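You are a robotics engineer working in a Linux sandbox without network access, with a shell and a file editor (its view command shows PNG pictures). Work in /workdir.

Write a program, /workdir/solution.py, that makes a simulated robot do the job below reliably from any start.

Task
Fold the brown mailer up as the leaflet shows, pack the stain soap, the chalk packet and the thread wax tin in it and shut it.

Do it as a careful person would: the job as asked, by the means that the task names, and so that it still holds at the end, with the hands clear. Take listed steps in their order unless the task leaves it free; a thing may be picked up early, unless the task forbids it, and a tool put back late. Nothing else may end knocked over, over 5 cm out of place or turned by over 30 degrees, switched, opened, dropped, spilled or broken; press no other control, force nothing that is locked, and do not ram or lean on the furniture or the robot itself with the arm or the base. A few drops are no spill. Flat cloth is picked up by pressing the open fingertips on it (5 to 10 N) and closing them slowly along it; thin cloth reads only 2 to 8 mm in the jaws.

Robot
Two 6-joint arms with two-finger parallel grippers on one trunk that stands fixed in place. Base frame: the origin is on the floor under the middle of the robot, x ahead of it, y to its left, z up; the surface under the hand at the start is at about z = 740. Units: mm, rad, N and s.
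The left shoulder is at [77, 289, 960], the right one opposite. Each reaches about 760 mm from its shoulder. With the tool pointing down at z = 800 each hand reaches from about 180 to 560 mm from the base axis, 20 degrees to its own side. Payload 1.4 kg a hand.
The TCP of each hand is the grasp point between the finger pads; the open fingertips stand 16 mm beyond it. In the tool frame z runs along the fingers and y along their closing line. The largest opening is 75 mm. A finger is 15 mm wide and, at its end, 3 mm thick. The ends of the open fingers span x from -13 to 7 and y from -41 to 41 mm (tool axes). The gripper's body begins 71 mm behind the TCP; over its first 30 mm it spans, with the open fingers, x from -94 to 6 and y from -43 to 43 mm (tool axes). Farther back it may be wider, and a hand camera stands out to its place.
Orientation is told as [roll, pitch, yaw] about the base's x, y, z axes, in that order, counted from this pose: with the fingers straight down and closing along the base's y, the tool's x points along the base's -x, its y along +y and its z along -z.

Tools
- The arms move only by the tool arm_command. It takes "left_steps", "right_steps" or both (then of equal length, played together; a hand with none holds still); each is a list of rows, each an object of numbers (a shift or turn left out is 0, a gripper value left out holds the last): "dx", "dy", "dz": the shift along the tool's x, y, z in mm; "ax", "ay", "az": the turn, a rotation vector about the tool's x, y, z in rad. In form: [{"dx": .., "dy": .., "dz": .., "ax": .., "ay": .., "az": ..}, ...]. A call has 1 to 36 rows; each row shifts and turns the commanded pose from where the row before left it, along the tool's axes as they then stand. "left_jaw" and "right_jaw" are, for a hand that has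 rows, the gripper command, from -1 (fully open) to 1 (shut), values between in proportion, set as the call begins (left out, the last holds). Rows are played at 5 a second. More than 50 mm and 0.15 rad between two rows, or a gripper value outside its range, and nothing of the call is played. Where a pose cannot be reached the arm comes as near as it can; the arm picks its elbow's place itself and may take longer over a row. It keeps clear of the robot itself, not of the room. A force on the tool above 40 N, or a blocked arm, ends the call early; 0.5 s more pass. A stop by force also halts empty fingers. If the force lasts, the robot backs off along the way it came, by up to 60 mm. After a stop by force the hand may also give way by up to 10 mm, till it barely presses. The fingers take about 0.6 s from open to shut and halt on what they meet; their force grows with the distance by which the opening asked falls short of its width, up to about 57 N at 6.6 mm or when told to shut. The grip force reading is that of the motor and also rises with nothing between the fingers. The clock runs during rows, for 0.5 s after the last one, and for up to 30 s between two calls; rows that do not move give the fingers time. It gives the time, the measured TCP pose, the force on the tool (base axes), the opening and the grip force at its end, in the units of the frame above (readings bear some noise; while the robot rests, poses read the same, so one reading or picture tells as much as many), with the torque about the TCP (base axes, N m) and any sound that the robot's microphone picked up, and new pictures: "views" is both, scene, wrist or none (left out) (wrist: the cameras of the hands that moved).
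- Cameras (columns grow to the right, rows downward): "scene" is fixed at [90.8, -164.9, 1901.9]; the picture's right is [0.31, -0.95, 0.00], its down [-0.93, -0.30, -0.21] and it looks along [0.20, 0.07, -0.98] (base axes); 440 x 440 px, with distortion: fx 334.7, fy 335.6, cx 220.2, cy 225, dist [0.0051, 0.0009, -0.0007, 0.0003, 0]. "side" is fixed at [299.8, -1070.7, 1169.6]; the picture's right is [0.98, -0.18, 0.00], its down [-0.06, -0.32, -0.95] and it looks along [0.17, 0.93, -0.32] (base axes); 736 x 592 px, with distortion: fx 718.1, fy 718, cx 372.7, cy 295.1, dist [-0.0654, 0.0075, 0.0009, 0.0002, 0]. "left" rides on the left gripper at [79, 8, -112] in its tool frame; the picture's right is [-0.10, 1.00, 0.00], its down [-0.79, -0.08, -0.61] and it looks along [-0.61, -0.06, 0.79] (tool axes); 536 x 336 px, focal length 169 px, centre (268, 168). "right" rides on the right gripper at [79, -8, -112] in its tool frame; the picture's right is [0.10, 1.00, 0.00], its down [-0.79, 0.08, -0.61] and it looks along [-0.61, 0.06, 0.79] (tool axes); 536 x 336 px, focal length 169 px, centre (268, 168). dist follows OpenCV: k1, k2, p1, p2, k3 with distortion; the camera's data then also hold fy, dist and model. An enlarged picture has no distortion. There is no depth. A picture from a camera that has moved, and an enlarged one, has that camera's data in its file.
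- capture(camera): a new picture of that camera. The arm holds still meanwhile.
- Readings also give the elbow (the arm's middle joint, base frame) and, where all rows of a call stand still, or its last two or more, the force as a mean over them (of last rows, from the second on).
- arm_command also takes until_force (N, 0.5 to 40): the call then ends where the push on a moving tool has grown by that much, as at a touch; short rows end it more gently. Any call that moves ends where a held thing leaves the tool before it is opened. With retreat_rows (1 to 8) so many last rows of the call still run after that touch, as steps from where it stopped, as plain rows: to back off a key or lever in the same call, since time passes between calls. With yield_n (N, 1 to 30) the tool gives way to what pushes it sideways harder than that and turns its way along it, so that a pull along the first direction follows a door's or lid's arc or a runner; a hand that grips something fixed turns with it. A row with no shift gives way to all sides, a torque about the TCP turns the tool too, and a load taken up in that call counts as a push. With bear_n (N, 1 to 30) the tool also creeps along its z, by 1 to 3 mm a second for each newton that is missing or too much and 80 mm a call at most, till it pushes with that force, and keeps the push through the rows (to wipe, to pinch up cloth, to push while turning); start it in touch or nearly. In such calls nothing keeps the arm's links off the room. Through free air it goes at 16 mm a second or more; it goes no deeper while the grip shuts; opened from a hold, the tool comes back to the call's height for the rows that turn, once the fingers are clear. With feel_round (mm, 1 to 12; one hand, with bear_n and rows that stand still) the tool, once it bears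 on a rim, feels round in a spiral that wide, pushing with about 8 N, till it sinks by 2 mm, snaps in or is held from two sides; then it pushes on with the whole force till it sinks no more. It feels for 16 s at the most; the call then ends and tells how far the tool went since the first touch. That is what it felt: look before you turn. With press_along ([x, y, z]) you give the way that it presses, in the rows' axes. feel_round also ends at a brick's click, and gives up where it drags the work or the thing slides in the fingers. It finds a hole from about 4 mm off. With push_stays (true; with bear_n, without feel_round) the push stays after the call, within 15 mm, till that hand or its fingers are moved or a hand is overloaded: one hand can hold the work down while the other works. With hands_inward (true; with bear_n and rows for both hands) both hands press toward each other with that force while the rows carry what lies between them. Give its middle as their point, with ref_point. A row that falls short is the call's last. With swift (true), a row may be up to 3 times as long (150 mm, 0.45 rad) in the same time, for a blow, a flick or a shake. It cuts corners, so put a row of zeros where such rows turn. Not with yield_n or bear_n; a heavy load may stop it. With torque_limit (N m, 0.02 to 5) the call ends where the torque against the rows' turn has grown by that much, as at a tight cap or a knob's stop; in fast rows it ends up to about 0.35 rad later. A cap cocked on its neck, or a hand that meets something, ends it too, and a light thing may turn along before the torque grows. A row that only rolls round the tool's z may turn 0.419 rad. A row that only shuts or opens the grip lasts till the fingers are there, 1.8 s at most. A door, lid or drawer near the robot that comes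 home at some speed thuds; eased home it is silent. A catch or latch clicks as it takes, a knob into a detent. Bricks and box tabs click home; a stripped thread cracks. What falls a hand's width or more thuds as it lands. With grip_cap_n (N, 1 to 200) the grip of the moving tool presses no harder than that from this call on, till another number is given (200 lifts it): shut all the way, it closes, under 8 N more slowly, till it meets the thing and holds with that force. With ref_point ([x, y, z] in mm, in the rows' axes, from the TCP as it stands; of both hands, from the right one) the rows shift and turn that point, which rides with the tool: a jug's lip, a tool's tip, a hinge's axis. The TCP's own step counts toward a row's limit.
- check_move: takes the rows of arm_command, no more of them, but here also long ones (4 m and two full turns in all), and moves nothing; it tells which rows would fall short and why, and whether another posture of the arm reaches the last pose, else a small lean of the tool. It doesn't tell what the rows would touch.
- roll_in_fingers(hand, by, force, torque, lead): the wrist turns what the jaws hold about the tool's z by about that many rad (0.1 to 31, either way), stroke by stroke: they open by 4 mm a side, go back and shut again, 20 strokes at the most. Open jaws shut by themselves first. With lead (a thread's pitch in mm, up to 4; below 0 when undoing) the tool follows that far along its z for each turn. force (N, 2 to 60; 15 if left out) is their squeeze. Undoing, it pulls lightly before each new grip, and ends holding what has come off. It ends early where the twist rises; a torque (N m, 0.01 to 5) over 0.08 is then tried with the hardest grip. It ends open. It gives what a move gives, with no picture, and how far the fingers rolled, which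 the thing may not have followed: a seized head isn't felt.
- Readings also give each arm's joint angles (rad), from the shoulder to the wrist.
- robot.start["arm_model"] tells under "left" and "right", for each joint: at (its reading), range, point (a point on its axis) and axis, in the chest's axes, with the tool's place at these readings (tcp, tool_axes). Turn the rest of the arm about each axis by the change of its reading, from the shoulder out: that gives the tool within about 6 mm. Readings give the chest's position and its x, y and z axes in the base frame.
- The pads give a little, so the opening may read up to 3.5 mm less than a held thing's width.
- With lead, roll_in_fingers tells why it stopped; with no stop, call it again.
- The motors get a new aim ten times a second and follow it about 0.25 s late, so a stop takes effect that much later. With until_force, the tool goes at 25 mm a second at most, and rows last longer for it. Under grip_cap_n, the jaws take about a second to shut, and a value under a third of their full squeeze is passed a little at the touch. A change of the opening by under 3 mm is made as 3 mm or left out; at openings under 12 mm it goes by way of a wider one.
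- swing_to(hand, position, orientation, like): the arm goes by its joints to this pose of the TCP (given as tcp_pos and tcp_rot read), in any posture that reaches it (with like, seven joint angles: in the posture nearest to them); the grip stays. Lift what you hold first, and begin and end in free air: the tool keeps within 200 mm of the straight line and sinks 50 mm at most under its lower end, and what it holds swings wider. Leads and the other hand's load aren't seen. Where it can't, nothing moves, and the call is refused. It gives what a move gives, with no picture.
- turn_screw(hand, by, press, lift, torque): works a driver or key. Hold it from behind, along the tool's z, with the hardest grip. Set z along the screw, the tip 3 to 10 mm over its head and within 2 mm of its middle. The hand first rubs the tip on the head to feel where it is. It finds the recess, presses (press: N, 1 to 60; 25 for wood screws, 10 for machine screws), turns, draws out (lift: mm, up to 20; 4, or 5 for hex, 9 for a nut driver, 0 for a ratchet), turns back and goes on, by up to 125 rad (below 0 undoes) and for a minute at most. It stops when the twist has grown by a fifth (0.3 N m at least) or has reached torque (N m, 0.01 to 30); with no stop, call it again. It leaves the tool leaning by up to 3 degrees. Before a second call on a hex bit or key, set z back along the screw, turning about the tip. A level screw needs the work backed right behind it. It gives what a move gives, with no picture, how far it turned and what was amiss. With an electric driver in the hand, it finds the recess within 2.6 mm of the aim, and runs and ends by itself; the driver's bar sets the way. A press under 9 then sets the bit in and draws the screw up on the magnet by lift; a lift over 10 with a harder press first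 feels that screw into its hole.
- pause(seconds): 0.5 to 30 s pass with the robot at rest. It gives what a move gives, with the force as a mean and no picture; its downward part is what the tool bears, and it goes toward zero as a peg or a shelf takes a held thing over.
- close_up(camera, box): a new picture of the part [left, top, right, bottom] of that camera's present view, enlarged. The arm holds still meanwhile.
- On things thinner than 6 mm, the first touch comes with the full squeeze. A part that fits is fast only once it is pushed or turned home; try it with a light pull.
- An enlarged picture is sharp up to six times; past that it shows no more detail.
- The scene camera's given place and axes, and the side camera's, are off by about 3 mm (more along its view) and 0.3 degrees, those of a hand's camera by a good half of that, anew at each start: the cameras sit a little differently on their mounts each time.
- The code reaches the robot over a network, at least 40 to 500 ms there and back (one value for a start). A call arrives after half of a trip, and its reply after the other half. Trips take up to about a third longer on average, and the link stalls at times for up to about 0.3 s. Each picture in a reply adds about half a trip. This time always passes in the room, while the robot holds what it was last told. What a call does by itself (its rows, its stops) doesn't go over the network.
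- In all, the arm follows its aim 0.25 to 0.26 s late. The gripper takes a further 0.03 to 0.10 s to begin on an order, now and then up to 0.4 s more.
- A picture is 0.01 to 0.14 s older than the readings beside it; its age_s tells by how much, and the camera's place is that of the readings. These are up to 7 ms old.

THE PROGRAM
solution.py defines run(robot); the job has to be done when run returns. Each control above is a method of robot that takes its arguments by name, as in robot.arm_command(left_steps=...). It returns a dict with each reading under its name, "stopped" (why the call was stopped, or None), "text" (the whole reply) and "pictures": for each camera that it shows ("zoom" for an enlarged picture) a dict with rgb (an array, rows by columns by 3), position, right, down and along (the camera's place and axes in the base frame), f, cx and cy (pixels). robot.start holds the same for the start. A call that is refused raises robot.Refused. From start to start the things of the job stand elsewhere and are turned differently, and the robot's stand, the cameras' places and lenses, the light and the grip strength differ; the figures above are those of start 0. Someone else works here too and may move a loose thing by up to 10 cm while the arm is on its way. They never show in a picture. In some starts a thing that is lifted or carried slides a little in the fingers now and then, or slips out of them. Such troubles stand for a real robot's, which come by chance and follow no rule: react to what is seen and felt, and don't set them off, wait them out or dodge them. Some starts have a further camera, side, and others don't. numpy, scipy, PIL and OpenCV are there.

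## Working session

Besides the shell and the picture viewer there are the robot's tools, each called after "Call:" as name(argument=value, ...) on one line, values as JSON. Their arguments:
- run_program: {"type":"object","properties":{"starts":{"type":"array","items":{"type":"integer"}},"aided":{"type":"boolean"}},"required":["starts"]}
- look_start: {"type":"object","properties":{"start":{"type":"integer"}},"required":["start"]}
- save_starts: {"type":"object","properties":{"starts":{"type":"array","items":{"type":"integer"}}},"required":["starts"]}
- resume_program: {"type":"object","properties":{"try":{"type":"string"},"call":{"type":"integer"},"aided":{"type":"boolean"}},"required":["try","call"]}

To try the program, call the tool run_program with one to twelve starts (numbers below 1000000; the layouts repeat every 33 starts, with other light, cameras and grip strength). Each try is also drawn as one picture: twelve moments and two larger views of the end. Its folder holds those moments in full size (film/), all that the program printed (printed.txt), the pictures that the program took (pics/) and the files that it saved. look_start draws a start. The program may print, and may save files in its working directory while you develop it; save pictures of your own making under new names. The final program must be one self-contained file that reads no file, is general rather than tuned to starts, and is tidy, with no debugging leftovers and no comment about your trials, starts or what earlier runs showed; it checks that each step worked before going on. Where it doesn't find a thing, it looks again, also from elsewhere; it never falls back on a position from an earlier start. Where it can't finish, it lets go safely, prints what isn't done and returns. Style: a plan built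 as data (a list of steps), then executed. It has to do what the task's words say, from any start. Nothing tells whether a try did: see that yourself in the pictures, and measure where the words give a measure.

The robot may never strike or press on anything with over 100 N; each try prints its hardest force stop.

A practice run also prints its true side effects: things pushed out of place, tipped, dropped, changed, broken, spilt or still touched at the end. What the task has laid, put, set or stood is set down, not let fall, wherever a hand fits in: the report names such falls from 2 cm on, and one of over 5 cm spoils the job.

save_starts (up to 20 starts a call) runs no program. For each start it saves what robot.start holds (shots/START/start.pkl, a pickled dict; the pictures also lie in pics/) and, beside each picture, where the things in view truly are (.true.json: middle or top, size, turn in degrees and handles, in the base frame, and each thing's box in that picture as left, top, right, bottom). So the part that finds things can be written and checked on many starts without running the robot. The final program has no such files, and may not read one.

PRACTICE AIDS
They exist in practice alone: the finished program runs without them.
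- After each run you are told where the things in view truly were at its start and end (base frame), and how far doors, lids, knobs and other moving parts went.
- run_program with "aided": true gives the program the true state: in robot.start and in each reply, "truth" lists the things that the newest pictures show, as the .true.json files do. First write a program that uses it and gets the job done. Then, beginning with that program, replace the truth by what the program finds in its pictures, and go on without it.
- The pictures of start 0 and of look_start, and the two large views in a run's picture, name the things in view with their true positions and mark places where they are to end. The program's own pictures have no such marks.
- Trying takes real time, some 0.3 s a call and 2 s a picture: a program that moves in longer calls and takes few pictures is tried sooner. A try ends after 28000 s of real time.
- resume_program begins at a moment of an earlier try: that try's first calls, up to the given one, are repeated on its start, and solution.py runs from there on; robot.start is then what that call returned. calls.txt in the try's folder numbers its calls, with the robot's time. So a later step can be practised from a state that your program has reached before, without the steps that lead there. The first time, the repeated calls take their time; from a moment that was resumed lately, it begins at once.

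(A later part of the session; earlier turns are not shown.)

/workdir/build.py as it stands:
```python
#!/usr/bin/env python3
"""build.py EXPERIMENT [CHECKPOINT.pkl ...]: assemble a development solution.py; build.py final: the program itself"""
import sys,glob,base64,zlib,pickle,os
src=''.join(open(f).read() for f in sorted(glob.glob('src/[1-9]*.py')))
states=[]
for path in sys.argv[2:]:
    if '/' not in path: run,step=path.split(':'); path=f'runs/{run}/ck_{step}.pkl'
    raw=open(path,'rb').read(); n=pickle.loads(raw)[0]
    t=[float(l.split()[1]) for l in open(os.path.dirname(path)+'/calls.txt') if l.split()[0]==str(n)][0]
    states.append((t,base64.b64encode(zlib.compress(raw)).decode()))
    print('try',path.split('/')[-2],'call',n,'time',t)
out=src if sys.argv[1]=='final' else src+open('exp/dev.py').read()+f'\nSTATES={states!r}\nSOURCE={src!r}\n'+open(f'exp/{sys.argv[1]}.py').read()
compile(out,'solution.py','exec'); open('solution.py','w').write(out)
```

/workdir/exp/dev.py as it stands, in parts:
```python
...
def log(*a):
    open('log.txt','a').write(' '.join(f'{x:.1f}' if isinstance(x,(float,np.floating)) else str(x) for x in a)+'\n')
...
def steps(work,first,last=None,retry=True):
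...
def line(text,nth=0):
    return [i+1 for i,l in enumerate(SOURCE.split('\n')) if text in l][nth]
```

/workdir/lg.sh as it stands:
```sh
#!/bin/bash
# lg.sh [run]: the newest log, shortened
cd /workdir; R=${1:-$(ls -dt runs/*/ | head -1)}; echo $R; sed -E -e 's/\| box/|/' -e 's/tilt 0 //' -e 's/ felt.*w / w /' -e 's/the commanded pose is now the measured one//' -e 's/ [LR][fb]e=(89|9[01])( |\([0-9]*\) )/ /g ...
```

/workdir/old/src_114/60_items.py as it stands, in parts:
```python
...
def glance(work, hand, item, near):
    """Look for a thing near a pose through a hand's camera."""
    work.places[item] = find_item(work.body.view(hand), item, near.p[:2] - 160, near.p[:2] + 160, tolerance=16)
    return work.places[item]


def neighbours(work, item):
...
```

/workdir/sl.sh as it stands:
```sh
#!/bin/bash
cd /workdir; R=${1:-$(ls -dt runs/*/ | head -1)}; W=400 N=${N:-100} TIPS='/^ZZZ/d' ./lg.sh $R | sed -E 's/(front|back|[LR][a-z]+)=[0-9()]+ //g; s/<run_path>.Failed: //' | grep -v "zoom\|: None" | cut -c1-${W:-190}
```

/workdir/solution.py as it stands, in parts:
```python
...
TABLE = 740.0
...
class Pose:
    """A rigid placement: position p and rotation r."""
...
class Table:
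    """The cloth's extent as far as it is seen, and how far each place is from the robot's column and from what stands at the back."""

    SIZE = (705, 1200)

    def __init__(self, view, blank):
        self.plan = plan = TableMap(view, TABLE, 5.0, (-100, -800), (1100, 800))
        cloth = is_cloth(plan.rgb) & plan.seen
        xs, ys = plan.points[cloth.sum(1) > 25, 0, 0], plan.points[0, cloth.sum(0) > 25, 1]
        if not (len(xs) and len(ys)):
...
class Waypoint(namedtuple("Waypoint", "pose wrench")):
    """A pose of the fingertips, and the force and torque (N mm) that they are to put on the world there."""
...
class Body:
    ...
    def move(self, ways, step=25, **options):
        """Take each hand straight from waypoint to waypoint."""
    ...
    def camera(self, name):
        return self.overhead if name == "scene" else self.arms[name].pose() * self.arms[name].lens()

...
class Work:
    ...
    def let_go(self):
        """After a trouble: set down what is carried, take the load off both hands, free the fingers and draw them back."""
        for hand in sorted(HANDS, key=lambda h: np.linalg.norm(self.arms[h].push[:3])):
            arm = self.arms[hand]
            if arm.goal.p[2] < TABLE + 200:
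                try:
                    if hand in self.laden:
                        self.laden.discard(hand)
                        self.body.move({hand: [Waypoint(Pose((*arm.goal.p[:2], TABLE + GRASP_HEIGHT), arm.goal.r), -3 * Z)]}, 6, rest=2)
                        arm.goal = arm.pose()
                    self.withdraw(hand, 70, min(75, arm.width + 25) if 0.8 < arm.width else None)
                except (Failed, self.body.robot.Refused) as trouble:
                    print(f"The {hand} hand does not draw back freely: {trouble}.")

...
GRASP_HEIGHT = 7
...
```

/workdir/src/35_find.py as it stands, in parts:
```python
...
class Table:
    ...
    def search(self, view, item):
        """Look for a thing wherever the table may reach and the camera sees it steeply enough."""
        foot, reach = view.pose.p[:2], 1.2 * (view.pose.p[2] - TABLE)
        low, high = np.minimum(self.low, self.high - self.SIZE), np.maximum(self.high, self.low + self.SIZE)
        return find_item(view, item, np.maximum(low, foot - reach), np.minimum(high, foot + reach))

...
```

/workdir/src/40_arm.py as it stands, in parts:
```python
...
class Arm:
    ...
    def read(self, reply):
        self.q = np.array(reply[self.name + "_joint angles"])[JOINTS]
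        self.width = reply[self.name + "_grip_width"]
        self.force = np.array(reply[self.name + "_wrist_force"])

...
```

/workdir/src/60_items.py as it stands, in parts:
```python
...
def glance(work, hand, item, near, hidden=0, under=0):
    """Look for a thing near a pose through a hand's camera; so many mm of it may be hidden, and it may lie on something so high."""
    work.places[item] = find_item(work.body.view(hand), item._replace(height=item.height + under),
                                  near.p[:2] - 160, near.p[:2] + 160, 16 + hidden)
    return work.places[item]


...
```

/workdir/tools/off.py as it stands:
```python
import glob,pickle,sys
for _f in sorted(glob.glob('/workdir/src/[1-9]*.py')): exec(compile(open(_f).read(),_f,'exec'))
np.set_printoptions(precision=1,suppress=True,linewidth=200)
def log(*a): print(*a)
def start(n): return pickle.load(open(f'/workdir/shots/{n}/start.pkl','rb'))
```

```bash
cd /workdir; grep -h "Rtop" runs/143_start58/log.txt | sed -E 's/.*(\[[0-9]+\] [a-z_]+):.*(Router=[^ ]* Rtop=[^ ]* Rinner=[^ ]*).*/\1 \2/' | cut -c1-100 | head -30; awk '/fold_ears_l/{f=1} f' runs/143_start58/log.txt | awk '/roll_side_l/{exit} {print}' | cut -c1-170 | tail -60; grep -n "def roll_side" -B75 -A45 src/70_fold.py | sed -n 1,130p
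```

```text
[424] roll_side_r Router=90 Rtop=83(90) Rinner=97(90)
[475] roll_side_l Router=90 Rtop=82(90) Rinner=97(90)
[478] pack_soap Router=90 Rtop=82(90) Rinner=97(90)
[510] pack_soap Router=90 Rtop=82(90) Rinner=97(90)
[513] pack_packet Router=90 Rtop=82(90) Rinner=97(90)
[545] pack_packet Router=90 Rtop=82(90) Rinner=97(90)
[548] pack_tin Router=90 Rtop=82(90) Rinner=97(90)
[580] pack_tin Router=90 Rtop=82(90) Rinner=97(90)
[583] clear_lane Router=90 Rtop=82(90) Rinner=97(90)
[622] fold_wing_r Router=90 Rtop=82(90) Rinner=97(90)
[661] fold_wing_l Router=90 Rtop=82(90) Rinner=97(90)
[711] shut_lid_r Router=90 Rtop=82(90) Rinner=97(90)
    382 curl_flap:1738 r tip [279.2 -11.7  12.3] miss [ 4.2 -1.7 -4.7] read [ 2.   3.  -1.5] felt w 0.0
    383 curl_flap:1739 r tip [257.8 -13.1   7.5] miss [ 2.8 -3.1 -1.5] read [-0.6 -0.3 -2.1] felt w 0.0
    384 curl_flap:1739 r tip [239.2 -12.4   7.9] miss [ 1.2 -2.4 -1.1] read [-5.1 -3.5  1.5] felt w 0.0
    385 curl_flap:1741 r tip [232.6 -12.5  29. ] miss [ 0.6 -2.5 -0.8] read [-3.7 -4.1  1.7] felt w 0.0
    386 curl_flap:1741 r tip [215.8 -11.4  57.1] miss [-3.6 -1.4  1.2] read [-3.8 -3.   1.2] felt w 0.0
    387 curl_flap:1741 r tip [203.5 -11.   73.9] miss [-2.2 -1.9 -1.9] read [-3.4 -2.7  1.6] felt w 15.0
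    388 curl_flap:1741 r tip [183.1  -7.5  91.7] miss [-1.1 -4.1 -0.6] read [-2.8 -3.1  0.3] felt w 31.8
    389 curl_flap:1741 r tip [157.7   0.1  99.2] miss [-1.  -1.8 -0.3] read [-1.6 -2.8  0.8] felt w 47.8
    390 curl_flap:1741 r tip [130.4   5.6  96. ] miss [ 0.4 -1.7 -2.1] read [-1.1 -4.3  0.4] felt w 59.8
    391 roll_side:1801 r tip [101.9  14.   83.2] miss [ 4.8 -1.  -2.5] read [-2.6 -1.  -3.8] felt w 59.8
    392 roll_side:1801 r tip [92.6 13.5 77.3] miss [ 4.7 -1.5 -7.3] read [-2.6 -1.1  2.3] felt w 59.8
    393 roll_side:1801 r tip [85.6 14.1 77.6] miss [ 1.8 -0.9 -3.6] read [-0.7 -0.4  1.1] felt w 59.8
    394 roll_side:1801 r tip [83.8 14.6 73.8] miss [ 2.5 -0.4 -0.8] read [-2.6  1.7 -2.3] felt w 59.8
    395 roll_side:1801 r tip [79.  10.5 62.3] miss [-1.6 -4.5 -1.5] read [-1.5  2.4 -2.6] felt w 57.0
    396 roll_side:1801 r tip [81.4  8.4 47.3] miss [-0.6 -6.6 -4.6] read [-1.9  2.8 -3.6] felt w 52.0
    397 roll_side:1801 r tip [81.9 11.2 41.5] miss [-3.2 -3.8 -0.6] read [-2.1  3.9 -3.1] felt w 45.2
    398 roll_side:1801 r tip [81.4 16.1 35.2] miss [-4.5  1.1  2.7] read [-3.7  3.1 -3.3] felt w 43.5
    399 roll_side:1801 r tip [83.5 19.4 30.3] miss [-3.   4.4  4.1] read [-1.8  2.  -3.3] felt w 40.5
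    400 roll_side:1804 l tip [-57.5 -60.1  44.2] miss [0.5 3.6 0.3] read [  2.4   2.2 -13.5] felt w 2.5
    401 squeeze:1764 r tip [91.1 19.4 29.5] miss [-0.9  4.4  2.5] read [-2.8  1.5  1. ] felt w 26.5
    402 squeeze:1765 r tip [98.7 20.8 29.5] miss [0.2 5.8 6.5] read [-1.2  4.  -7.4] felt w 8.5
    403 squeeze:1768 r tip [97.1 19.9 29.4] miss [-1.6 -0.9 -0.1] read [-2.   0.9 -2.6] felt w 8.5
    407 press:1771 r tip [98.7 19.4 29. ] miss [ 0.  -1.4 -0.5] read [-1.2  1.9 -1.9] felt w 9.2
    408 press:1772 r tip [97.4 19.4 19.5] miss [-2.6  2.7  3.1] read [  2.9   1.2 -18.7] felt w 9.2
   note 409 ['heard: click, click']
    415 roll_side:1821 r tip [99.4 18.8 17.6] miss [-0.6  2.1  1.1] read [  1.6   0.2 -18.1] felt w 14.2
[424] roll_side_r: front=88 Lfe=91(94) Rfe=90 Router=90 Rtop=83(90) Rinner=97(90) | box 380 -7 -89 tilt 0 err 7.7 -0.9 0.1
    431 curl_flap:1732 l tip [-252.6    0.5   77.1] miss [-2.3  8.5  3.6] read [ 0.5  1.1 -1.6] felt w 40.0
    432 catch:1134 l tip [-234.9   -9.8   10.4] miss [-3.6 -1.8 -1.1] read [ 1.9 -0.8 -2.1] felt w 40.0
    433 catch:1135 l tip [-234.2   -8.2    5.4] miss [-2.9 -0.2  1.9] read [ 0.6 -0.9 -9.8] felt w 40.0
    434 catch:1138 l tip [-227.    -7.5    5. ] miss [-0.7  0.9 -0.5] read [ 6.   2.  -0.6] felt w 40.5
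    435 curl_flap:1734 l tip [-228.3   -7.1    4.9] miss [-2.   0.9  1.4] read [ 8.4  4.2 -3.9] felt w 40.5
    436 curl_flap:1735 l tip [-187.    -8.2   74.3] miss [ 2.4 -0.2 -7.5] read [3.2 0.3 2.1] felt w 40.0
    437 curl_flap:1737 l tip [-246.2  -11.1   27.5] miss [ 2.3 -3.1 -0.7] read [-0.4  1.2 -1.7] felt w 40.0
    438 curl_flap:1738 l tip [-275.7  -10.5   15.3] miss [-0.7 -0.5 -1.7] read [-2.1  4.  -2.2] felt w 0.0
    439 curl_flap:1739 l tip [-257.3  -11.2    8.8] miss [-2.3 -1.2 -0.2] read [ 1.1  0.6 -2.9] felt w 0.0
    440 curl_flap:1739 l tip [-241.6  -14.5    5.9] miss [-3.6 -4.5 -3.1] read [ 6.  -2.5  2.4] felt w 0.0
    441 curl_flap:1741 l tip [-232.1  -10.    31.2] miss [-0.1  0.   1.4] read [ 4.3 -3.9  1.7] felt w 0.0
    442 curl_flap:1741 l tip [-217.1  -10.6   57.5] miss [ 2.3 -0.6  1.7] read [ 3.5 -4.5  0.9] felt w 0.0
    443 curl_flap:1741 l tip [-204.4  -10.1   75.3] miss [ 1.3 -1.  -0.6] read [ 3.3 -4.1  1.9] felt w 15.0
    444 curl_flap:1741 l tip [-184.2   -8.4   90. ] miss [ 0.  -5.  -2.3] read [ 3.8 -3.9  0.4] felt w 31.8
    445 curl_flap:1741 l tip [-157.7    1.1   98.2] miss [ 1.  -0.8 -1.2] read [ 1.9 -4.4  1.4] felt w 47.8
    446 curl_flap:1741 l tip [-130.9    5.4   96.1] miss [-0.9 -1.9 -2. ] read [ 1.7 -3.1  0. ] felt w 59.8
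    447 roll_side:1801 l tip [-103.9   13.3   82. ] miss [-6.9 -1.7 -3.7] read [ 3.7 -1.4 -3.5] felt w 59.5
    448 roll_side:1801 l tip [-93.   12.9  77.9] miss [-5.  -2.1 -6.7] read [2.9 0.8 1.7] felt w 59.5
    449 roll_side:1801 l tip [-84.6  14.   79.5] miss [-0.8 -1.  -1.7] read [1.3 0.8 1.7] felt w 59.8
    450 roll_side:1801 l tip [-83.7  14.4  75.9] miss [-2.4 -0.6  1.3] read [ 0.9  2.6 -2.6] felt w 59.8
    451 roll_side:1801 l tip [-79.8   4.5  55.5] miss [  0.8 -10.5  -8.3] read [ 3.1  2.5 -2.8] felt w 57.0
    452 roll_side:1801 l tip [-79.4  10.7  49.9] miss [ 2.6 -4.3 -2. ] read [ 2.9  2.2 -3.6] felt w 52.0
    453 roll_side:1801 l tip [-81.1  13.3  44. ] miss [ 4.  -1.7  1.9] read [ 3.6  3.7 -4.7] felt w 45.2
    454 roll_side:1801 l tip [-81.8  19.2  37.1] miss [4.2 4.2 4.6] read [ 1.7  2.6 -3.4] felt w 43.2
    455 roll_side:1801 l tip [-82.2  21.5  31.4] miss [4.3 6.5 5.1] read [ 2.6  3.1 -2.8] felt w 40.5
    456 roll_side:1804 r tip [ 58.9 -64.1  41.4] miss [ 0.9 -0.4 -2.5] read [ -0.6  -1.3 -11. ] felt w 2.5
    457 squeeze:1764 l tip [-88.9  21.   29.8] miss [3.1 6.  2.8] read [0.7 0.8 1.3] felt w 27.0
    458 squeeze:1765 l tip [-96.8  23.2  30. ] miss [1.7 8.2 7. ] read [-0.7  1.9 -6.3] felt w 8.5
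    459 squeeze:1768 l tip [-96.9  24.1  30.6] miss [-0.1  0.9  0.6] read [ 2.8  2.9 -6.2] felt w 8.5
    463 press:1771 l tip [-98.5  20.4  23.5] miss [-1.7 -2.8 -6.5] read [ 0.8  0.5 -3.3] felt w 9.8
   note 464 ['heard: click, click']
    464 press:1772 l tip [-100.    21.6   22.8] miss [0.  4.9 6.3] read [  0.4   3.8 -26.2] felt w 9.8
    466 roll_side:1821 l tip [-99.6  21.   21.8] miss [0.4 4.3 5.3] read [  0.2   2.2 -25.3] felt w 13.8
159-    body.move({hand: [start.shifted(work.box.r @ (50 * s, 0, 25))]}, 40, jaws={hand: 0})
160-    body.follow(hand, [start, face(first, off=13), face(first, 0.3)]
161-                + [face(a, np.interp(a, (40, 110), (1.2, 1.6))) for a in spaced(first + 12, 150, 10.5)])
162-    body.robot.pause(seconds=6)
163-    end = face(75, off=22)
164-    body.move({hand: [face(a) for a in range(150, 79, -10)] + [end, end.shifted(-50 * end.pose.r[:, 2])]}, 15)
165-    work.shape[name] = 89
166-
167-
168-def fold_ears(work, hand):
169-    s, holder = side(hand), other(hand)
170-    gates = {"back": work.tip((260 * s, -20, 120), leaning(hand, -40, 0)),
171-             "front": work.tip((200 * s, -90, 120), leaning(hand, -25, 22, -150))}
172-    walls = [wall for wall in gates if work.shape[f"{hand} {wall} ear"] < EAR_IN[0]]
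173-    if not walls:
174-        return
175-    if holder in work.latched:
176-        work.pinch_front(holder, 19)
177-    else:
178-        work.hold(holder, (-155 * s, -10), leaning(hand, 31, 7, -60))
179-    for wall in walls:
180-        work.body.travel({hand: [gates[wall]]}, jaws={hand: 0})
181-        fold_ear(work, hand, wall)
182-    work.body.travel({hand: [work.tip((260 * s, -20, 140), leaning(hand, -31, 7, -120))]})
183-    work.withdraw(holder, opening=44 * (holder in work.latched))
184-
185-
186-def stand_back_wall(work, hand):
187-    """Stand the back wall upright by pressing one of its ears down. Returns the way out again."""
188-    body, s, slant, first = work.body, side(hand), leaning(hand, -22, 28, -170), work.shape["back"]
189-
190-    def ear(back, force=0, above=0):
191-        return work.tip(work.panel(f"{hand} back ear", {"back": back})((141 * s, 121 + above, 1.5)), slant, force=-force * Z)
192-
193-    gate = work.tip((190 * s, -20, 130), slant)
194-    body.travel({hand: [gate, ear(first, above=35)]}, jaws={hand: 0})
195-    body.follow(hand, [ear(first, above=20), ear(first, above=10)])
196-    body.move({hand: [ear(first)] + [ear(92, force) for force in range(1, 15)]}, 1.5, rest=1)
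197-    work.shape["back"] = 87
198-    return {hand: [ear(90), ear(90, above=25), gate]}
199-
200-
201-def curl_flap(work, hand):
202-    """Lift a side flap by its edge, get the fingertips under it and raise it till it arches over the ears."""
203-    body, s = work.body, side(hand)
204-    finger, steep, low = vec(0, -20 * s, 0), leaning(hand, -10, 3), leaning(hand, -38, 5)
205-
206-    def flap(outer, curl):
207-        return {f"{hand} outer": outer, f"{hand} top": curl / 2, f"{hand} inner": curl / 2}
208-
209-    def edge(outer, curl, across, inward, off=0):
210-        return work.against(f"{hand} inner", (s * (246 + off), -8, 0), flap(outer, curl), steep, finger, across, inward)
211-
212-    def face(outer, curl, opening):
213-        x, y, *lean = along(outer + curl, [(30, 234, -10, -38, 7), (60, 229, -10, -36, 15), (130, 222, 12, -42, 42)])
214-        return work.against(f"{hand} inner", (x * s, y, outer / 10 - 12), flap(outer, curl), leaning(hand, *lean),
215-                            (0, s * opening / 2, 0), 1.4)
216-
217-    body.travel({hand: [work.tip((270 * s, -8, 70), steep, finger)]}, jaws={hand: 40})
218-    if work.panel(f"{hand} inner")((246 * s, 0, 0))[2] < 15 and work.catch(hand, (246 * s, -8), -s * X, steep, finger):
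219-        body.move({hand: [edge(0, 0, -4, 8), edge(0, 0, -1, 8)]})
220-        body.move({hand: [edge(*row) for row in ((1, 2, 0.5, 7), (3, 6, 1, 7), (6, 12, 1.3, 6.5), (9, 22, 1.5, 6),
221-                                                 (11, 35, 1.5, 5.5), (12, 50, 1.5, 5))]}, 4)
222-        body.move({hand: [edge(12, 50, 0, 1.5), edge(7, 36, 0, 0.5, 3), edge(3, 22, 0, 0, 10), edge(0, 15, 0, 0, 25)]}, 10)
223-    body.move({hand: [work.tip((275 * s, -10, 17), low)]}, 15, jaws={hand: 0})
224-    body.follow(hand, [work.tip((255 * s, -10, 9), low), work.tip((238 * s, -10, 9), low, force=-s * X)])
225-    for row in ((8, 22, 0), (18, 28, 0), (30, 33, 15), (45, 36, 32), (60, 38, 48), (75, 40, 60)):
226-        body.follow(hand, [face(*row)], jaws={hand: row[2]})
227-
228-
229-# the inner fingertip's place, the opening, the hand's lean and its push while it rolls a flap down
230-ROLL = [(77, 108, 60, -48, 1), (66, 105, 60, -43, 2), (59, 98, 60, -34, 3), (55, 88, 59, -27, 4), (54, 74, 57, -21, 4.5),
231-        (57, 59, 52, -16, 4.5), (63, 46, 45, -10, 3.5), (64, 34, 44, -4, 2), (66, 27, 41, -2, 2)]
232-
233-
234:def roll_side(work, hand):
235-    """Curl a side flap over the ears, squeeze it shut low down and press its tabs home with the palm.
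236-
237-    The tabs go home only while the back wall stands between about 85 and 91 degrees. Till one side is latched, the other
238-    hand therefore takes that wall slowly through this range while the palm presses.
239-    """
240-    body, s, arm, helper = work.body, side(hand), work.arms[hand], other(hand)
241-
242-    def astride(x, z, opening, lean=0, force=0):
243-        return work.tip((s * x, 15, z), leaning(hand, lean, 43), (0, s * opening / 2, 0), -force * Z)
244-
245-    def palm(force):
246-        return work.tip((100 * s, -47, 76), leaning(hand, 0, 43), (6, 0, -87), -force * Z)
247-
248-    def squeeze():
249-        body.move({hand: [astride(78, 27, 28)]}, jaws={hand: 28}, rest=2)
250-        body.move({hand: [astride(94, 23, 9)]}, 6, jaws={hand: 0}, rest=5)
251-        if not 6 < arm.width < 12:
252-            raise Failed(f"the {hand} side wall does not fold shut")
253-        body.move({hand: [Waypoint(arm.pose(), -4 * Z)]}, 3, rest=1)
254-
255-    def press(opening):
256-        body.grip(hand, opening, rest=5)
257-        body.move({hand: [palm(6), palm(19)]}, 6, rest=8)
258-
259-    def seat_tabs(opening):
260-        press(opening)
261-        way_out = None if body.clicks or work.latched else stand_back_wall(work, helper)
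262-        if not body.clicks:
263-            body.move({hand: [palm(2)]})
264-            squeeze()
265-            press(opening)
266-        body.move({hand: [palm(2)]})
267-        if way_out:
268-            body.move(way_out)
269-
270-    if hand in work.latched:
271-        return
272-    raised = work.shape[f"{hand} outer"] > 30
273-    if not raised:
274-        fold_ears(work, hand)
275-    if not work.latched:
276-        body.move(stand_back_wall(work, helper))
277-    work.pinch_front(helper, 19)
278-    if raised:
279-        body.travel({hand: [astride(220, 150, 60, -45), astride(200, 88, 60, -56)]}, jaws={hand: 60})
```

```bash
cd /workdir && python3 - <<'EOF'
import glob,re,collections
rows=[]
for d in sorted(glob.glob('runs/1[1-4]*_start*')):
    try: L=open(d+'/log.txt').read().split('\n')
    except: continue
    if not any('survey' in l or 'calibrate' in l for l in L[:30]): continue
    for side in 'RL':
        v=[(re.search(side+r'top=(\d+)',l),re.search(side+r'inner=(\d+)',l)) for l in L if 'pack_' in l[:20]]
        v=[(int(a[1]),int(b[1])) for a,b in v if a and b]
        if v: rows.append((d,side,*v[-1]))
for side in 'RL':
    print(side,sorted(collections.Counter(r[2] for r in rows if r[1]==side).items()))
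print([r for r in rows if abs(r[2]-90)>3])
EOF
sed -n 279,300p src/70_fold.py
```

```text
R [(80, 1), (82, 1), (83, 1), (85, 1), (86, 1), (87, 3), (88, 7), (89, 14), (90, 43), (91, 11), (92, 1), (93, 2), (94, 1)]
L [(77, 1), (87, 1), (88, 2), (89, 3), (90, 46), (91, 25), (92, 2), (93, 4), (94, 3)]
[('runs/111_start11', 'R', 85, 95), ('runs/111_start2', 'R', 83, 96), ('runs/111_start5', 'R', 80, 99), ('runs/111_start5', 'L', 77, 102), ('runs/118_start17', 'L', 94, 86), ('runs/118_start5', 'R', 94, 86), ('runs/126_start99', 'L', 94, 86), ('runs/132_start108', 'R', 86, 94), ('runs/132_start116', 'L', 94, 86), ('runs/143_start58', 'R', 82, 97)]
        body.travel({hand: [astride(220, 150, 60, -45), astride(200, 88, 60, -56)]}, jaws={hand: 60})
        body.follow(hand, [astride(x, z, 60, -56) for x, z in ((178, 86), (156, 87), (136, 91), (116, 97), (96, 103))])
    else:
        curl_flap(work, hand)
    work.shape.update({f"{hand} outer": 50, f"{hand} top": 30, f"{hand} inner": 45})
    body.clicks = 0
    for row in ROLL:
        body.follow(hand, [astride(*row)], jaws={hand: row[2]})
        if np.linalg.norm(arm.pose().p - arm.goal.p) > 24:
            raise Failed(f"the {hand} side flap has jammed between the fingers")
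    body.move({helper: [work.on_front(helper, 87, 9)]})
    try:
        squeeze()
        work.withdraw(helper, 60, 44)
        for opening in (9.6, 10.2, 9.2, 10.6, 9.8):
            seat_tabs(opening)
            if body.clicks:
                break
    finally:
        if body.clicks:
            work.latched.add(hand)
    if hand not in work.latched:
```

```bash
cd /workdir && sed -n 300,312p src/70_fold.py; cat > exp/t1.py <<'EOF'
def experiment(work,nxt):
    global TRACE
    TRACE=lambda f,l,n: 4 if f in('press','seat_tabs','stand_back_wall','squeeze') or f=='roll_side' and l>line('if hand not in work.latched:') else 0
    steps(work,nxt,nxt)
EOF
python3 build.py t1 143_start58:roll_side_r; ls runs/143_start58/pics | head -5
```

```text
    if hand not in work.latched:
        work.pinch_front(helper, 12)
        for row in ROLL[::-1]:
            body.move({hand: [astride(*row[:4])]}, 10, jaws={hand: row[2]})
        body.move({hand: [astride(150, 130, 60, -45)]}, 10)
        raise Failed(f"the {hand} side wall's tabs have not clicked home")
    body.move({hand: [palm(20)]}, jaws={hand: 14}, rest=12)
    work.withdraw(hand, 80, 44)


def hold_lid(work, hand, lid):
    """Pinch the lid across the tuck's crease, set it at an angle and press the mailer on the table by it."""
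    body, s, first = work.body, side(hand), work.shape["lid"]
try 143_start58 call 362 time 781.3
000_left.json
000_left.png
000_right.json
000_right.png
000_scene.json
```

Call:
resume_program(try="143_start58", call=362, aided=true)

```text
start 58: the program ran to its end; ended at 907 s after 79 calls; force stops 0; side effects: none; picture: runs/144_start58/film.png
truly, at the start (base frame, mm): brown mailer middle [396.0, -81.0, 741.0], turned 160.0 degrees; stain soap middle [301.0, 224.0, 749.0], turned -137.0 degrees; brown mailer inside top [394.0, -84.0, 743.0], turned 160.0 degrees; chalk packet middle [571.0, 97.0, 748.0], turned -39.0 degrees; thread wax tin middle [586.0, -401.0, 748.0], turned -12.0 degrees; brown mailer back wall middle [363.0, -171.0, 741.0], turned to -0.0 degrees (shut 90.0, open 0.0); brown mailer lid middle [332.0, -260.0, 741.0], turned to -0.0 degrees (shut 90.0, open 0.0); brown mailer right back ear middle [244.0, -127.0, 741.0], turned to 0.0 degrees (shut 90.0, open 0.0); brown mailer left back ear middle [484.0, -213.0, 741.0], turned to 0.0 degrees (shut 90.0, open 0.0); brown mailer right lid wing middle [220.0, -221.0, 741.0], turned to 0.0 degrees (shut 90.0, open 0.0); brown mailer right front ear middle [307.0, 51.0, 741.0], turned to -0.0 degrees (shut 90.0, open 0.0); brown mailer left lid wing middle [442.0, -300.0, 741.0], turned to 0.0 degrees (shut 90.0, open 0.0); brown mailer right outer wall middle [266.0, -34.0, 741.0], turned to 0.0 degrees (shut 90.0, open 0.0); brown mailer right wall top middle [230.0, -22.0, 741.0], turned to 0.0 degrees (shut 90.0, open 0.0); brown mailer left outer wall middle [526.0, -127.0, 741.0], turned to 0.0 degrees (shut 90.0, open 0.0); brown mailer right inner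 wall middle [195.0, -9.0, 741.0], turned to 0.0 degrees (shut 90.0, open 0.0)
truly, at the end (base frame, mm): brown mailer middle [379.0, -7.0, 741.0], turned -88.0 degrees; stain soap middle [337.0, 379.0, 749.0], turned -165.0 degrees; brown mailer inside top [383.0, -7.0, 743.0], turned -88.0 degrees; chalk packet middle [475.0, 378.0, 748.0], turned 10.0 degrees; thread wax tin middle [586.0, -401.0, 748.0], turned -12.0 degrees; brown mailer left lid wing middle [442.0, 113.0, 871.0], turned to 0.1 degrees (shut 90.0, open 0.0); brown mailer right lid wing middle [449.0, -123.0, 871.0], turned to 0.4 degrees (shut 90.0, open 0.0); brown mailer right wall top middle [382.0, -107.0, 811.0], turned to 89.6 degrees (shut 90.0, open 0.0); brown mailer tuck flap middle [449.0, -5.0, 961.0], turned to 0.2 degrees (shut 90.0, open 0.0); brown mailer right front ear middle [347.0, -108.0, 776.0], turned to 89.5 degrees (shut 90.0, open 0.0); brown mailer left front ear middle [341.0, 92.0, 776.0], turned to 90.7 degrees (shut 90.0, open 0.0); brown mailer left inner wall middle [373.0, 206.0, 742.0], turned to -0.1 degrees (shut 90.0, open 0.0); brown mailer right outer wall middle [382.0, -110.0, 776.0], turned to 89.6 degrees (shut 90.0, open 0.0); brown mailer right inner wall middle [382.0, -103.0, 777.0], turned to 89.8 degrees (shut 90.0, open 0.0); brown mailer left wall top middle [374.0, 169.0, 742.0], turned to 0.6 degrees (shut 90.0, open 0.0); brown mailer right back ear middle [417.0, -106.0, 776.0], turned to 89.5 degrees (shut 90.0, open 0.0)
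truly, parts that move: brown mailer back wall turns from 90 (shut) to 0 (open) degrees: -0 at the start, -0 to 146.2 on the way, 87.8 at the end; brown mailer lid turns from 90 (shut) to 0 (open) degrees: -0 at the start, -0 to 2.4 on the way, 0 at the end; brown mailer right back ear turns from 90 (shut) to 0 (open) degrees: 0 at the start, -23.7 to 153.3 on the way, 89.5 at the end; brown mailer left back ear turns from 90 (shut) to 0 (open) degrees: 0 at the start, -23.7 to 157.8 on the way, 92.8 at the end; brown mailer right lid wing turns from 90 (shut) to 0 (open) degrees: 0 at the start, -0.1 to 0.5 on the way, 0.4 at the end; brown mailer right front ear turns from 90 (shut) to 0 (open) degrees: -0 at the start, -11.1 to 153.6 on the way, 89.5 at the end; brown mailer left lid wing turns from 90 (shut) to 0 (open) degrees: 0 at the start, -0.1 to 0.4 on the way, 0.1 at the end; brown mailer right outer wall turns from 90 (shut) to 0 (open) degrees: 0 at the start, -0.1 to 90.5 on the way, 89.6 at the end
```

```bash
cd /workdir; R=$(ls -dt runs/*/ | head -1); echo $R; sed -E 's/ [LR][fb]e=[0-9()]+//g; s/ felt//' $R/log.txt | cut -c1-170 | tail -50
```

```text
runs/144_start58/
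    363 stand_back_wall:1709 l tip [-98.   49.4 101.2] miss [-1.6 -3.3 -2.8] read [ 0.8  3.9 -0.8] w 0.0
[365] stand_back_wall1709: front=78 back=71 lid=1 | box 377 -4 -90 tilt 0 err 8.8 -1.2 -0.3
    366 stand_back_wall:1710 l tip [-101.6   47.1   87.2] miss [-5.2 -0.9 -2.7] read [ 1.4 -0.4 -1.6] w 0.0
[368] stand_back_wall1710: front=78 back=71 lid=1 | box 377 -4 -90 tilt 0 err 8.8 -1.2 -0.3
    369 stand_back_wall:1710 l tip [-98.9  43.7  78.9] miss [-2.4 -1.1 -1.5] read [ 0.8 -0.8 -1.5] w 0.0
[371] stand_back_wall1710: front=78 back=71 lid=1 | box 377 -4 -90 tilt 0 err 8.8 -1.2 -0.3
    373 stand_back_wall:1711 l tip [-130.6  -28.7   13. ] miss [-34.2 -47.3 -46.6] read [ 0.7 -1.  -2. ] w 0.0
[375] stand_back_wall1711: front=78 back=87(72) lid=0 | box 377 -4 -90 tilt 0 err 8.8 -1.2 -0.3
    409 squeeze:1764 r tip [90.6 18.5 28.8] miss [-1.4  3.5  1.8] read [-3.3  1.7  0.9] w 27.8
[411] squeeze1764: front=86 back=82(87) Router=89(50) Rtop=67(30) Rinner=92(45) | box 380 -3 -90 tilt 0 err 5.8 -2.2 -0.3
    412 squeeze:1765 r tip [98.  19.7 28.7] miss [-0.5  4.7  5.7] read [ -0.6   2.9 -10.3] w 8.5
[414] squeeze1765: front=86 back=83(87) Router=90(50) Rtop=68(30) Rinner=112(45) | box 381 -3 -90 tilt 0 err 4.8 -2.2 -0.3
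    415 squeeze:1768 r tip [97.6 19.8 28.6] miss [-0.4  0.1 -0. ] read [-0.3  0.1 -5.8] w 8.5
[417] squeeze1768: front=86 back=83(87) Router=90(50) Rtop=68(30) Rinner=112(45) | box 381 -3 -90 tilt 0 err 4.8 -2.2 -0.3
   note 421 ["right hand out of reach, approached as far as the arm can: row 1 (row 1: the arm can't take that pose from this posture; short by 0.0 mm and 0.07 rad)"]
    421 press:1771 r tip [98.3 20.8 29.5] miss [0.3 1.1 0.8] read [-0.2 -0.4  0.1] w 9.5
[423] press1771: front=84 back=83(87) Router=90(50) Rtop=65(30) Rinner=114(45) | box 381 -2 -90 tilt 0 err 4.8 -3.2 -0.3
   note 424 ['heard: click, click']
    424 press:1772 r tip [97.5 17.1 18.3] miss [-2.5  0.3  1.8] read [  1.    5.5 -27. ] w 9.5
[426] press1772: front=88 back=84 Router=90(50) Rtop=87(30) Rinner=93(45) | box 380 -5 -90 tilt 1 err 5.8 -0.2 -0.3
    427 seat_tabs:1781 r tip [99.7 19.1 21.1] miss [-0.3  2.4  4.6] read [-0.2  3.9 -6.7] w 9.5
[429] seat_tabs1781: front=88 back=88 Router=90(50) Rtop=90(30) Rinner=90(45) | box 381 -4 -90 tilt 1 err 4.8 -1.2 -0.3
    430 roll_side:1821 r tip [95.8 19.4 18.8] miss [-4.2  2.7  2.4] read [  0.6   3.6 -25.6] w 13.5
[432] roll_side1821: front=88 back=88 Router=90(50) Rtop=90(30) Rinner=90(45) | box 380 -5 -89 tilt 0 err 5.8 -0.2 -1.3
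[441] roll_side_r: front=88 back=88 Router=90(97) Rtop=90 Rinner=90 | box 379 -7 -88 tilt 0 err 8.9 -1.1 -0.1
END calls 441
```

```bash
cd /workdir && ./sl.sh runs/143_start62 | grep -n "" | sed -n '/TROUBLE in pack_tin/,+14p;' | cut -c1-200; ./sl.sh runs/143_start62 | grep -B5 "TROUBLE in pack_tin" | cut -c1-200; echo; N=400 ./sl.sh runs/143_start64 | grep -B4 -A10 "TROUBLE in clear" | cut -c1-200; cat tools/margins.py | head -30
```

```text
70:[589] TROUBLE in pack_tin : the thread wax tin is not between the fingers @ ['pack:1486', 'bring_in:1439', 'pick:1314', 'check_held:1321']
71:     l tip [-259.5  -91.4  301.8] miss [ 0.7 -0.1  1.8] read [-2.2  0.2  1.3] w 75.0
72:     r tip [357.7 -28.8   6.8] miss [ 0.4 -0.1 -0.2] read [ 0.7  0.3 -2.4] w 0.0
73:[591] trouble: | 385 -5 -87 err -1.9 -0.7 -0.4 soap(-59 2 12 y86 t0) packet(3 -17 11 y-180 t0)
74:[596] pack_tin: | 385 -5 -87 err -1.8 -0.8 -0.3 soap(-59 2 12 y86 t0) packet(3 -17 11 y-180 t0)
75:    [603] scene thread wax tin: 338 -441 180 true 340 -442 748 y44 t0
76:[607] pack_tin: | 385 -5 -87 err -1.8 -0.8 -0.3 soap(-59 2 12 y86 t0) packet(3 -17 11 y-180 t0)
77:    [609] right thread wax tin: 338 -440 45 true 340 -442 748 y44 t0
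78:    [632] right thread wax tin: 416 -60 180 true 413 -58 751 y101 t0
79:[637] pack_tin: | 385 -5 -87 err -1.8 -0.5 -0.4 soap(-59 2 12 y86 t0) packet(2 -17 11 y-180 t0) tin(54 25 11 y-172 t0)
80:[640] clear_lane: | 385 -5 -87 err -2.1 -0.4 -0.3 soap(-59 2 12 y86 t0) packet(2 -17 11 y-180 t0) tin(54 25 11 y-172 t0)
81:[679] fold_wing_r: | 381 -4 -87 err -2.3 -0.3 0.2 soap(-59 2 12 y87 t0) packet(2 -17 11 y-180 t0) tin(54 26 11 y-172 t0)
82:[718] fold_wing_l: | 374 -5 -87 err -1.5 -0.8 0.3 soap(-58 2 12 y87 t0) packet(3 -17 11 y-180 t0) tin(54 27 11 y-171 t0)
83:    719 hold_side:1093 l tip [-128.4   -6.2  117. ] miss [-2.9 -6.1 -0.1] read [ 1.4  0.3 -2. ] w 0.0
84:    720 hold_side:1095 l tip [-102.2   -0.4   97. ] miss [-1.7 -0.4  0. ] read [ 0.5 -1.1 -2.4] w 0.0
    [552] left chalk packet: 480 424 106 true 481 425 748 y106 t0
    [575] left chalk packet: 367 -9 92 true 368 -9 751 y93 t0
[580] pack_packet: | 385 -5 -87 err -1.8 -0.7 -0.4 soap(-59 2 12 y86 t0) packet(3 -17 11 y-180 t0)
[581] pack_tin: | 385 -5 -87 err -1.9 -0.7 -0.4 soap(-59 2 12 y86 t0) packet(3 -17 11 y-180 t0)
    [583] right thread wax tin: 371 -364 90 true 374 -365 748 y36 t0
[589] TROUBLE in pack_tin : the thread wax tin is not between the fingers @ ['pack:1486', 'bring_in:1439', 'pick:1314', 'check_held:1321']

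runs/143_start64
[23] calibrate_l_7:  | 440 -158 51 err 2.7 -6.6 0.1
[41] calibrate_r_7:  | 440 -158 51 err 2.7 -6.6 0.1
    [43] left stain soap: 471 304 175 true 466 312 749 y175 t0
[49] TROUBLE in clear_table : the stain soap is not between the fingers @ ['clear_table:1412', 'set_aside:1395', 'pick:1314', 'check_held:1321']
     l tip [387.4 250.4  21.4] miss [  4.8 -21.9  14.4] read [ 0.9 -0.2 -8. ] w 0.0
     r tip [-170.7   74.9  298.2] miss [-2.   2.  -1.8] read [-1.4  0.4 -1.8] w 75.0
[51] trouble:  | 440 -158 51 err 2.7 -6.6 0.1
[56] clear_table:  | 440 -158 51 err 2.7 -6.6 0.1
    [57] scene stain soap: 464 276 172 true 458 282 749 y172 t0
    [59] left stain soap: 461 275 171 true 458 282 749 y172 t0
    [73] left stain soap: 408 391 16 true 403 398 749 y-165 t0
    [77] right chalk packet: 689 -24 135 true 687 -16 748 y134 t0
    [86] scene chalk packet: 564 -73 135 true 558 -66 748 y133 t0
    [88] right chalk packet: 563 -71 135 true 558 -66 748 y133 t0
import sys; sys.path.insert(0,'/workdir/tools')
from off import *
import re
rows=[]
for d in sorted(glob.glob('/workdir/runs/1[12][0-9]_*')):
    if not any(k in d for k in ('118_','120_','122_','124_','126_')+tuple(sys.argv[1:])): continue
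    last=None
    for l in open(d+'/log.txt'):
        if re.match(r'\[\d+\] pack_tin:',l) and 'soap(' in l and 'tin(' in l and 'packet(' in l: last=l
    if not last: continue
    out=[]
    for it in ITEMS:
        m=re.search(it.name.split()[-1]+r'\((-?\d+) (-?\d+) (-?\d+) y(-?\d+) t(\d+)',last); x,y,z,yaw,t=map(int,m.groups())
        c,s=abs(np.cos(np.radians(yaw))),abs(np.sin(np.radians(yaw)))
        hx,hy=(26,26) if it is TIN else (it.length/2*c+it.width/2*s,it.length/2*s+it.width/2*c)
        out+=[x,y,abs(x)+hx,y-hy,t]
    rows.append(out); print(d[14:].ljust(12),' | '.join('%4d %4d side %3d front %3d t%2d'%tuple(out[i:i+5]) for i in (0,5,10)))
R=np.array(rows); print(R.mean(0)); print(R.std(0))
```

```bash
cd /workdir && python3 - <<'EOF'
p='src/60_items.py'; s=open(p).read()
s=s.replace('''    """Look for a thing near a pose through a hand's camera; so many mm of it may be hidden, and it may lie on something so high."""
''','''    """Look for a thing near a pose through a hand's camera.

    `hidden` mm of it may be out of sight, and it may lie on something `under` mm high.
    """
''')
open(p,'w').write(s)
EOF
python3 build.py final; awk 'length>132{print FILENAME": "FNR": "length}' solution.py; python3 - <<'EOF'
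import ast,re
src=open('/workdir/solution.py').read(); t=ast.parse(src)
names=[n.name for n in ast.walk(t) if isinstance(n,(ast.FunctionDef,ast.ClassDef))]
names+=[x.id for n in t.body if isinstance(n,ast.Assign) for tt in n.targets for x in ast.walk(tt) if isinstance(x,ast.Name)]
print('unused:',[n for n in names if len(re.findall(r'\b'+n+r'\b',src))<2 and not n.startswith('__')])
for f in ast.walk(t):
    if isinstance(f,ast.FunctionDef):
        st={x.id for x in ast.walk(f) if isinstance(x,ast.Name) and isinstance(x.ctx,ast.Store)}|{a.arg for a in f.args.args}
        ld={x.id for x in ast.walk(f) if isinstance(x,ast.Name) and isinstance(x.ctx,ast.Load)}
        if st-ld-{'_','self'}: print(f.name,st-ld-{'_','self'})
EOF
grep -n "#" solution.py | cut -c1-200; grep -n "print(" solution.py; sed -n 310,430p src/70_fold.py
```

```text
solution.py: 533: 134
solution.py: 572: 135
solution.py: 1123: 136
solution.py: 1538: 135
solution.py: 1562: 133
solution.py: 1586: 133
unused: []
23:# ---------------------------------------------------------------- geometry
113:# ---------------------------------------------------------------- the mailer
114:# Its frame lies on the table under the middle of the floor panel: x runs to
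115:# the right side wall, y to the back wall. Outlines are those of the flat blank.
196:# ---------------------------------------------------------------- the things to pack
197:# A thing's frame lies under its middle with x along its length. Colours are ranges of the log ratios of red and
198:# of blue to green. It is set down at `spot` in the mailer's frame, by a hand that leans and rolls clear of the walls.
217:# ---------------------------------------------------------------- pictures
567:# ---------------------------------------------------------------- the arms
572:# a hand's camera, palm and wrist as balls, each with the upper front corner of the space round the robot's beam that it must not enter
590:    # joint zeros, base shift, base tilt, camera shift, camera turn, extra sag
890:# ---------------------------------------------------------------- ways to hold the hands
934:# ---------------------------------------------------------------- where the mailer goes
984:# ---------------------------------------------------------------- the job
1148:# ---- getting ready
1237:# ---- handling the things
1521:# ---- folding. A crease keeps about six tenths of the angle that it is bent to, so each is bent well beyond its aim.
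1662:# an ear's angle, and the hand's lean and camera for it
1747:# the inner fingertip's place, the opening, the hand's lean and its push while it rolls a flap down
1897:# the lid's and the tuck's angles on the tuck's way inside the front wall
1947:# ---------------------------------------------------------------- the plan
1948:# `angles` are the ranges in which creases must be seen after a step; `ready` sees to the mailer's place before it.
1127:                    print(f"The {hand} hand does not draw back freely: {trouble}.")
1518:    print("A packed thing may still lie in the tuck's way.")
1998:            print(f"Trouble at '{step.name}': {trouble}.")
2007:            print("Not done:", "; ".join(step.name for step in PLAN[index:]))
2009:    print("The mailer is folded, packed and shut.")
def hold_lid(work, hand, lid):
    """Pinch the lid across the tuck's crease, set it at an angle and press the mailer on the table by it."""
    body, s, first = work.body, side(hand), work.shape["lid"]

    def at(angle, back=0, force=0):
        pose = work.panel("lid", {"lid": angle})
        r = turn(X, max(angle, 2)) @ leaning(hand, -42, 0, 0)
        return work.tip(pose((s * (45 + back), 240 + back, 1.5)), r, force=-force * Z)

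    away = at(lid, 70).shifted(work.box.r @ (60 * s, -20, 0))
    body.travel({hand: [away, at(first, 68)]}, jaws={hand: 75})
    body.follow(hand, [at(first, back) for back in (55, 25, 0)], 15)
    body.move({hand: [at(lid)]}, 4, jaws={hand: 0})
    work.pinch(hand, "lid")
    body.move({hand: [at(lid, force=8)]})
    return {hand: [at(lid - 5, 68), away]}


def fold_wing(work, hand):
    """Sweep a wing in with shut fingertips, then pinch it against the lid."""
    body, s, name, lid = work.body, side(hand), f"{hand} wing", 6

    def face(angle, opening=0, force=0, off=2):
        r = pointing(-55 * s, np.interp(angle, (0, 60, 130), (6, 4, -2)), Z)
        finger = (0, -np.sign(r[1, 1]) * opening / 2, 0)
        return work.against(name, (136 * s, 202.6, -off), {name: angle, "lid": lid}, r, finger, force)

    first, gate = work.shape[name], work.tip((230 * s, 0, 170), pointing(-45 * s, 5, Z))
    start = face(first, off=22)
    way_out = hold_lid(work, other(hand), lid)
    body.travel({hand: [gate, start.shifted(work.box.r @ (50 * s, 0, 10))]}, jaws={hand: 0})
    body.follow(hand, [start, face(first, off=10), face(first, 0, 1)] + [face(a, 0, 2.5) for a in spaced(first, 75, 15)[1:]])
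    for opening in (20, 40, 58):
        body.move({hand: [face(75, opening, 2.5)]}, jaws={hand: opening})
    for angle, opening in ((90, 56), (105, 50), (120, 42), (135, 35), (150, 27)):
        body.follow(hand, [face(angle, opening, 2.5 * np.sin(np.radians(angle)))], jaws={hand: opening})
    body.move({hand: [face(166, 12, off=0)]}, jaws={hand: 12}, rest=5)
    for angle, opening in ((150, 30), (130, 44), (105, 58)):
        body.move({hand: [face(angle, opening, off=4)]}, jaws={hand: opening})
    end = face(85, 58, off=10)
    body.move({hand: [end, end.shifted(work.box.r @ (70 * s, -10, 20))]})
    work.shape.update({name: 92, "lid": 2})
    body.travel({hand: [gate]})
    body.move({other(hand): [Waypoint(work.arms[other(hand)].goal)]})
    body.grip(other(hand), 60)
    body.move(way_out)


def fold_tuck(work, hand):
    """Pinch the tuck from above and turn it to a right angle."""
    body, first = work.body, work.shape["lid"]

    def pinch(lid, tuck, height=30, torque=0):
        pose = work.panel("tuck", {"lid": lid, "tuck": tuck})
        way = work.tip(pose((45 * side(hand), 250 + height, 1.5)), pose.r @ turn(X, -90) @ leaning(hand, -15, 0, 0))
        return Waypoint(way.pose, torque=work.box.r @ X * torque)

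    astride = [pinch(first, 30, height).shifted(work.box.r @ (0, 12, 5)) for height in (100, 80, 55, 32)]
    body.travel({hand: astride[:1]})
    body.follow(hand, astride[1:])
    body.move({hand: [pinch(first, 30)]}, jaws={hand: 0})
    work.pinch(hand, "tuck")
    body.move({hand: [pinch(np.interp(t, (30, 100), (first, -20)), t, torque=250) for t in range(40, 101, 10)]})
    body.move({hand: [pinch(np.interp(t, (50, 100), (first, -20)), t) for t in range(100, 49, -10)]})
    body.grip(hand, 40)
    body.move({hand: [pinch(first, 50, 60), pinch(first, 50, 95)]})
    work.shape.update(lid=max(first, -2), tuck=42)


# the lid's and the tuck's angles on the tuck's way inside the front wall
TUCK_IN = [(2, 50), (5, 62), (9, 74), (14, 84), (20, 92), (26, 99),
           (28, 100), (34, 105), (40, 110), (47, 114), (54, 117), (59, 117), (64, 116), (68, 113)]


def shut_lid(work, hand):
    """Bring the lid down by its tuck, steer the tuck inside the front wall with a finger each side of its crease, and press."""
    body, depth = work.body, 39
    work.hold_side(other(hand))
    body.travel({hand: [work.tip((200 * side(hand), -10, 250), leaning(hand, -20, 35, -60))]}, jaws={hand: 70})
    if work.shape["tuck"] < 30:
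        fold_tuck(work, hand)
    first, bent = work.shape["lid"], work.shape["tuck"] + 6

    def push(lid, tuck, force=True, depth=depth, off=1, lean=None):
        pose = work.panel("tuck", {"lid": lid, "tuck": tuck})
        across, bend = force * np.interp(tuck, (50, 100), (0, 240)) / depth, np.radians(tuck)
        down = (force * np.interp(lid - first, (-8, 30), (30, 210)) - across * (depth + 119 * np.cos(bend))) / (119 * np.sin(bend))
        return work.tip(pose((0, 250 + depth, -off)), leaning(hand, -15, lean or 23, 0), (0, 31 * side(hand), 0),
                        pose.r @ (0, max(down, -0.6 * across), across))

    def cage(lid, tuck):
        flap, cover = (work.panel(name, {"lid": lid, "tuck": tuck}) for name in ("tuck", "lid"))
        r = leaning(hand, -12, np.interp(lid, (26, 47, 68), (14, 22, 34)), 0)
        point, normal, closing = flap((0, 250 + depth, 0)), cover.r[:, 2], -side(hand) * r[:, 1]
        opening = (cover((0, 200, 0)) - point) @ normal / (closing @ normal)
        lever = cover.inverse()(point + opening * closing)[1] - 130.6
        force = 200 / depth * (flap.r[:, 2] - normal * 119 * np.cos(np.radians(tuck)) / lever)
        return work.tip(point, r, (0, side(hand) * opening / 2, 0), force), opening

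    def top(lid, opening, lean, force):
        return work.against("lid", (0, 217, 0), {"lid": lid}, leaning(hand, -12, lean, 0), (0, -side(hand) * opening / 2, 0), force)

    if first < 66:
        body.travel({hand: [push(first, bent, False, 80, 16 + first, 38)]}, jaws={hand: 60})
        body.follow(hand, [push(first, bent, False, *row) for row in ((60, 16, 33), (depth, 13, 26), (depth, 5))]
                    + [push(max(lid, first + lid / 8), max(tuck, bent)) for lid, tuck in TUCK_IN[:6]])
        for waypoint, opening in [cage(lid, tuck) for lid, tuck in TUCK_IN[6:] if lid > first + 3]:
            body.follow(hand, [waypoint], jaws={hand: opening})
        for row in ((69, 44, 30, 3.5), (70, 54, 22, 3.5), (71, 66, 20, 4)):
            body.move({hand: [top(*row)]}, jaws={hand: row[1]})
    else:
        body.travel({hand: [top(first, 66, 20, 0).shifted(50 * Z)]}, jaws={hand: 66})
    body.follow(hand, [top(lid, 66, 20, 4.5) for lid in (76, 81, 86, 90)])
    body.move({hand: [top(90, 66, 20, 10)]}, rest=3)
    work.shape.update(lid=90, tuck=90)
    for h in (hand, other(hand)):
        work.withdraw(h, 70)
```

```bash
cd /workdir && python3 - <<'EOF'
import glob
def sub(a,b):
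    hit=[p for p in glob.glob('src/*.py') if a in open(p).read()]
    assert len(hit)==1,(a,hit)
    s=open(hit[0]).read(); open(hit[0],'w').write(s.replace(a,b))
sub('''"""The cloth's extent as far as it is seen, and how far each place is from the robot's column and from what stands at the back."""''',
    '''"""The cloth's extent as far as it is seen, and each place's distance from the robot's column and the things at the back."""''')
sub('''# a hand's camera, palm and wrist as balls, each with the upper front corner of the space round the robot's beam that it must not enter
''','''# a hand's camera, palm and wrist as balls, each with the upper front corner of the space
# round the robot's beam that it must not enter
''')
sub('''                        self.body.move({hand: [Waypoint(Pose((*arm.goal.p[:2], TABLE + GRASP_HEIGHT), arm.goal.r), -3 * Z)]}, 6, rest=2)
''','''                        down = Pose((*arm.goal.p[:2], TABLE + GRASP_HEIGHT), arm.goal.r)
                        self.body.move({hand: [Waypoint(down, -3 * Z)]}, 6, rest=2)
''')
EOF
python3 build.py final; sed -n '1539,1541p;1563,1565p;1587,1589p' solution.py; diff old/final_142.py solution.py | wc -l
```

```text
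        spot = (x, depth * np.cos(bend) - 130.5, depth * np.sin(bend))
        return work.against("front", spot, {"floor": floor, "front": min(floor / 3, 6)}, pointing(0, lean, -X), finger, across, inward)

        r = turn(X, 90 - floor - front) @ pointing(32, 0, -X)
        return work.tip(work.panel("front", {"floor": floor, "front": front})((48, -104, 1.5)) - back * r[:, 2], r, force=-force * Z)

    body.travel({hand: [start.shifted(-70 * start.pose.r[:, 2])]}, jaws={hand: 40})
    body.follow(hand, [start, face(first, off=4)] + [face(a, min(4.3, (a - first) / 8), 1.5) for a in spaced(first + 8, 148, 10)], 8)
    body.robot.pause(seconds=15)
21
```

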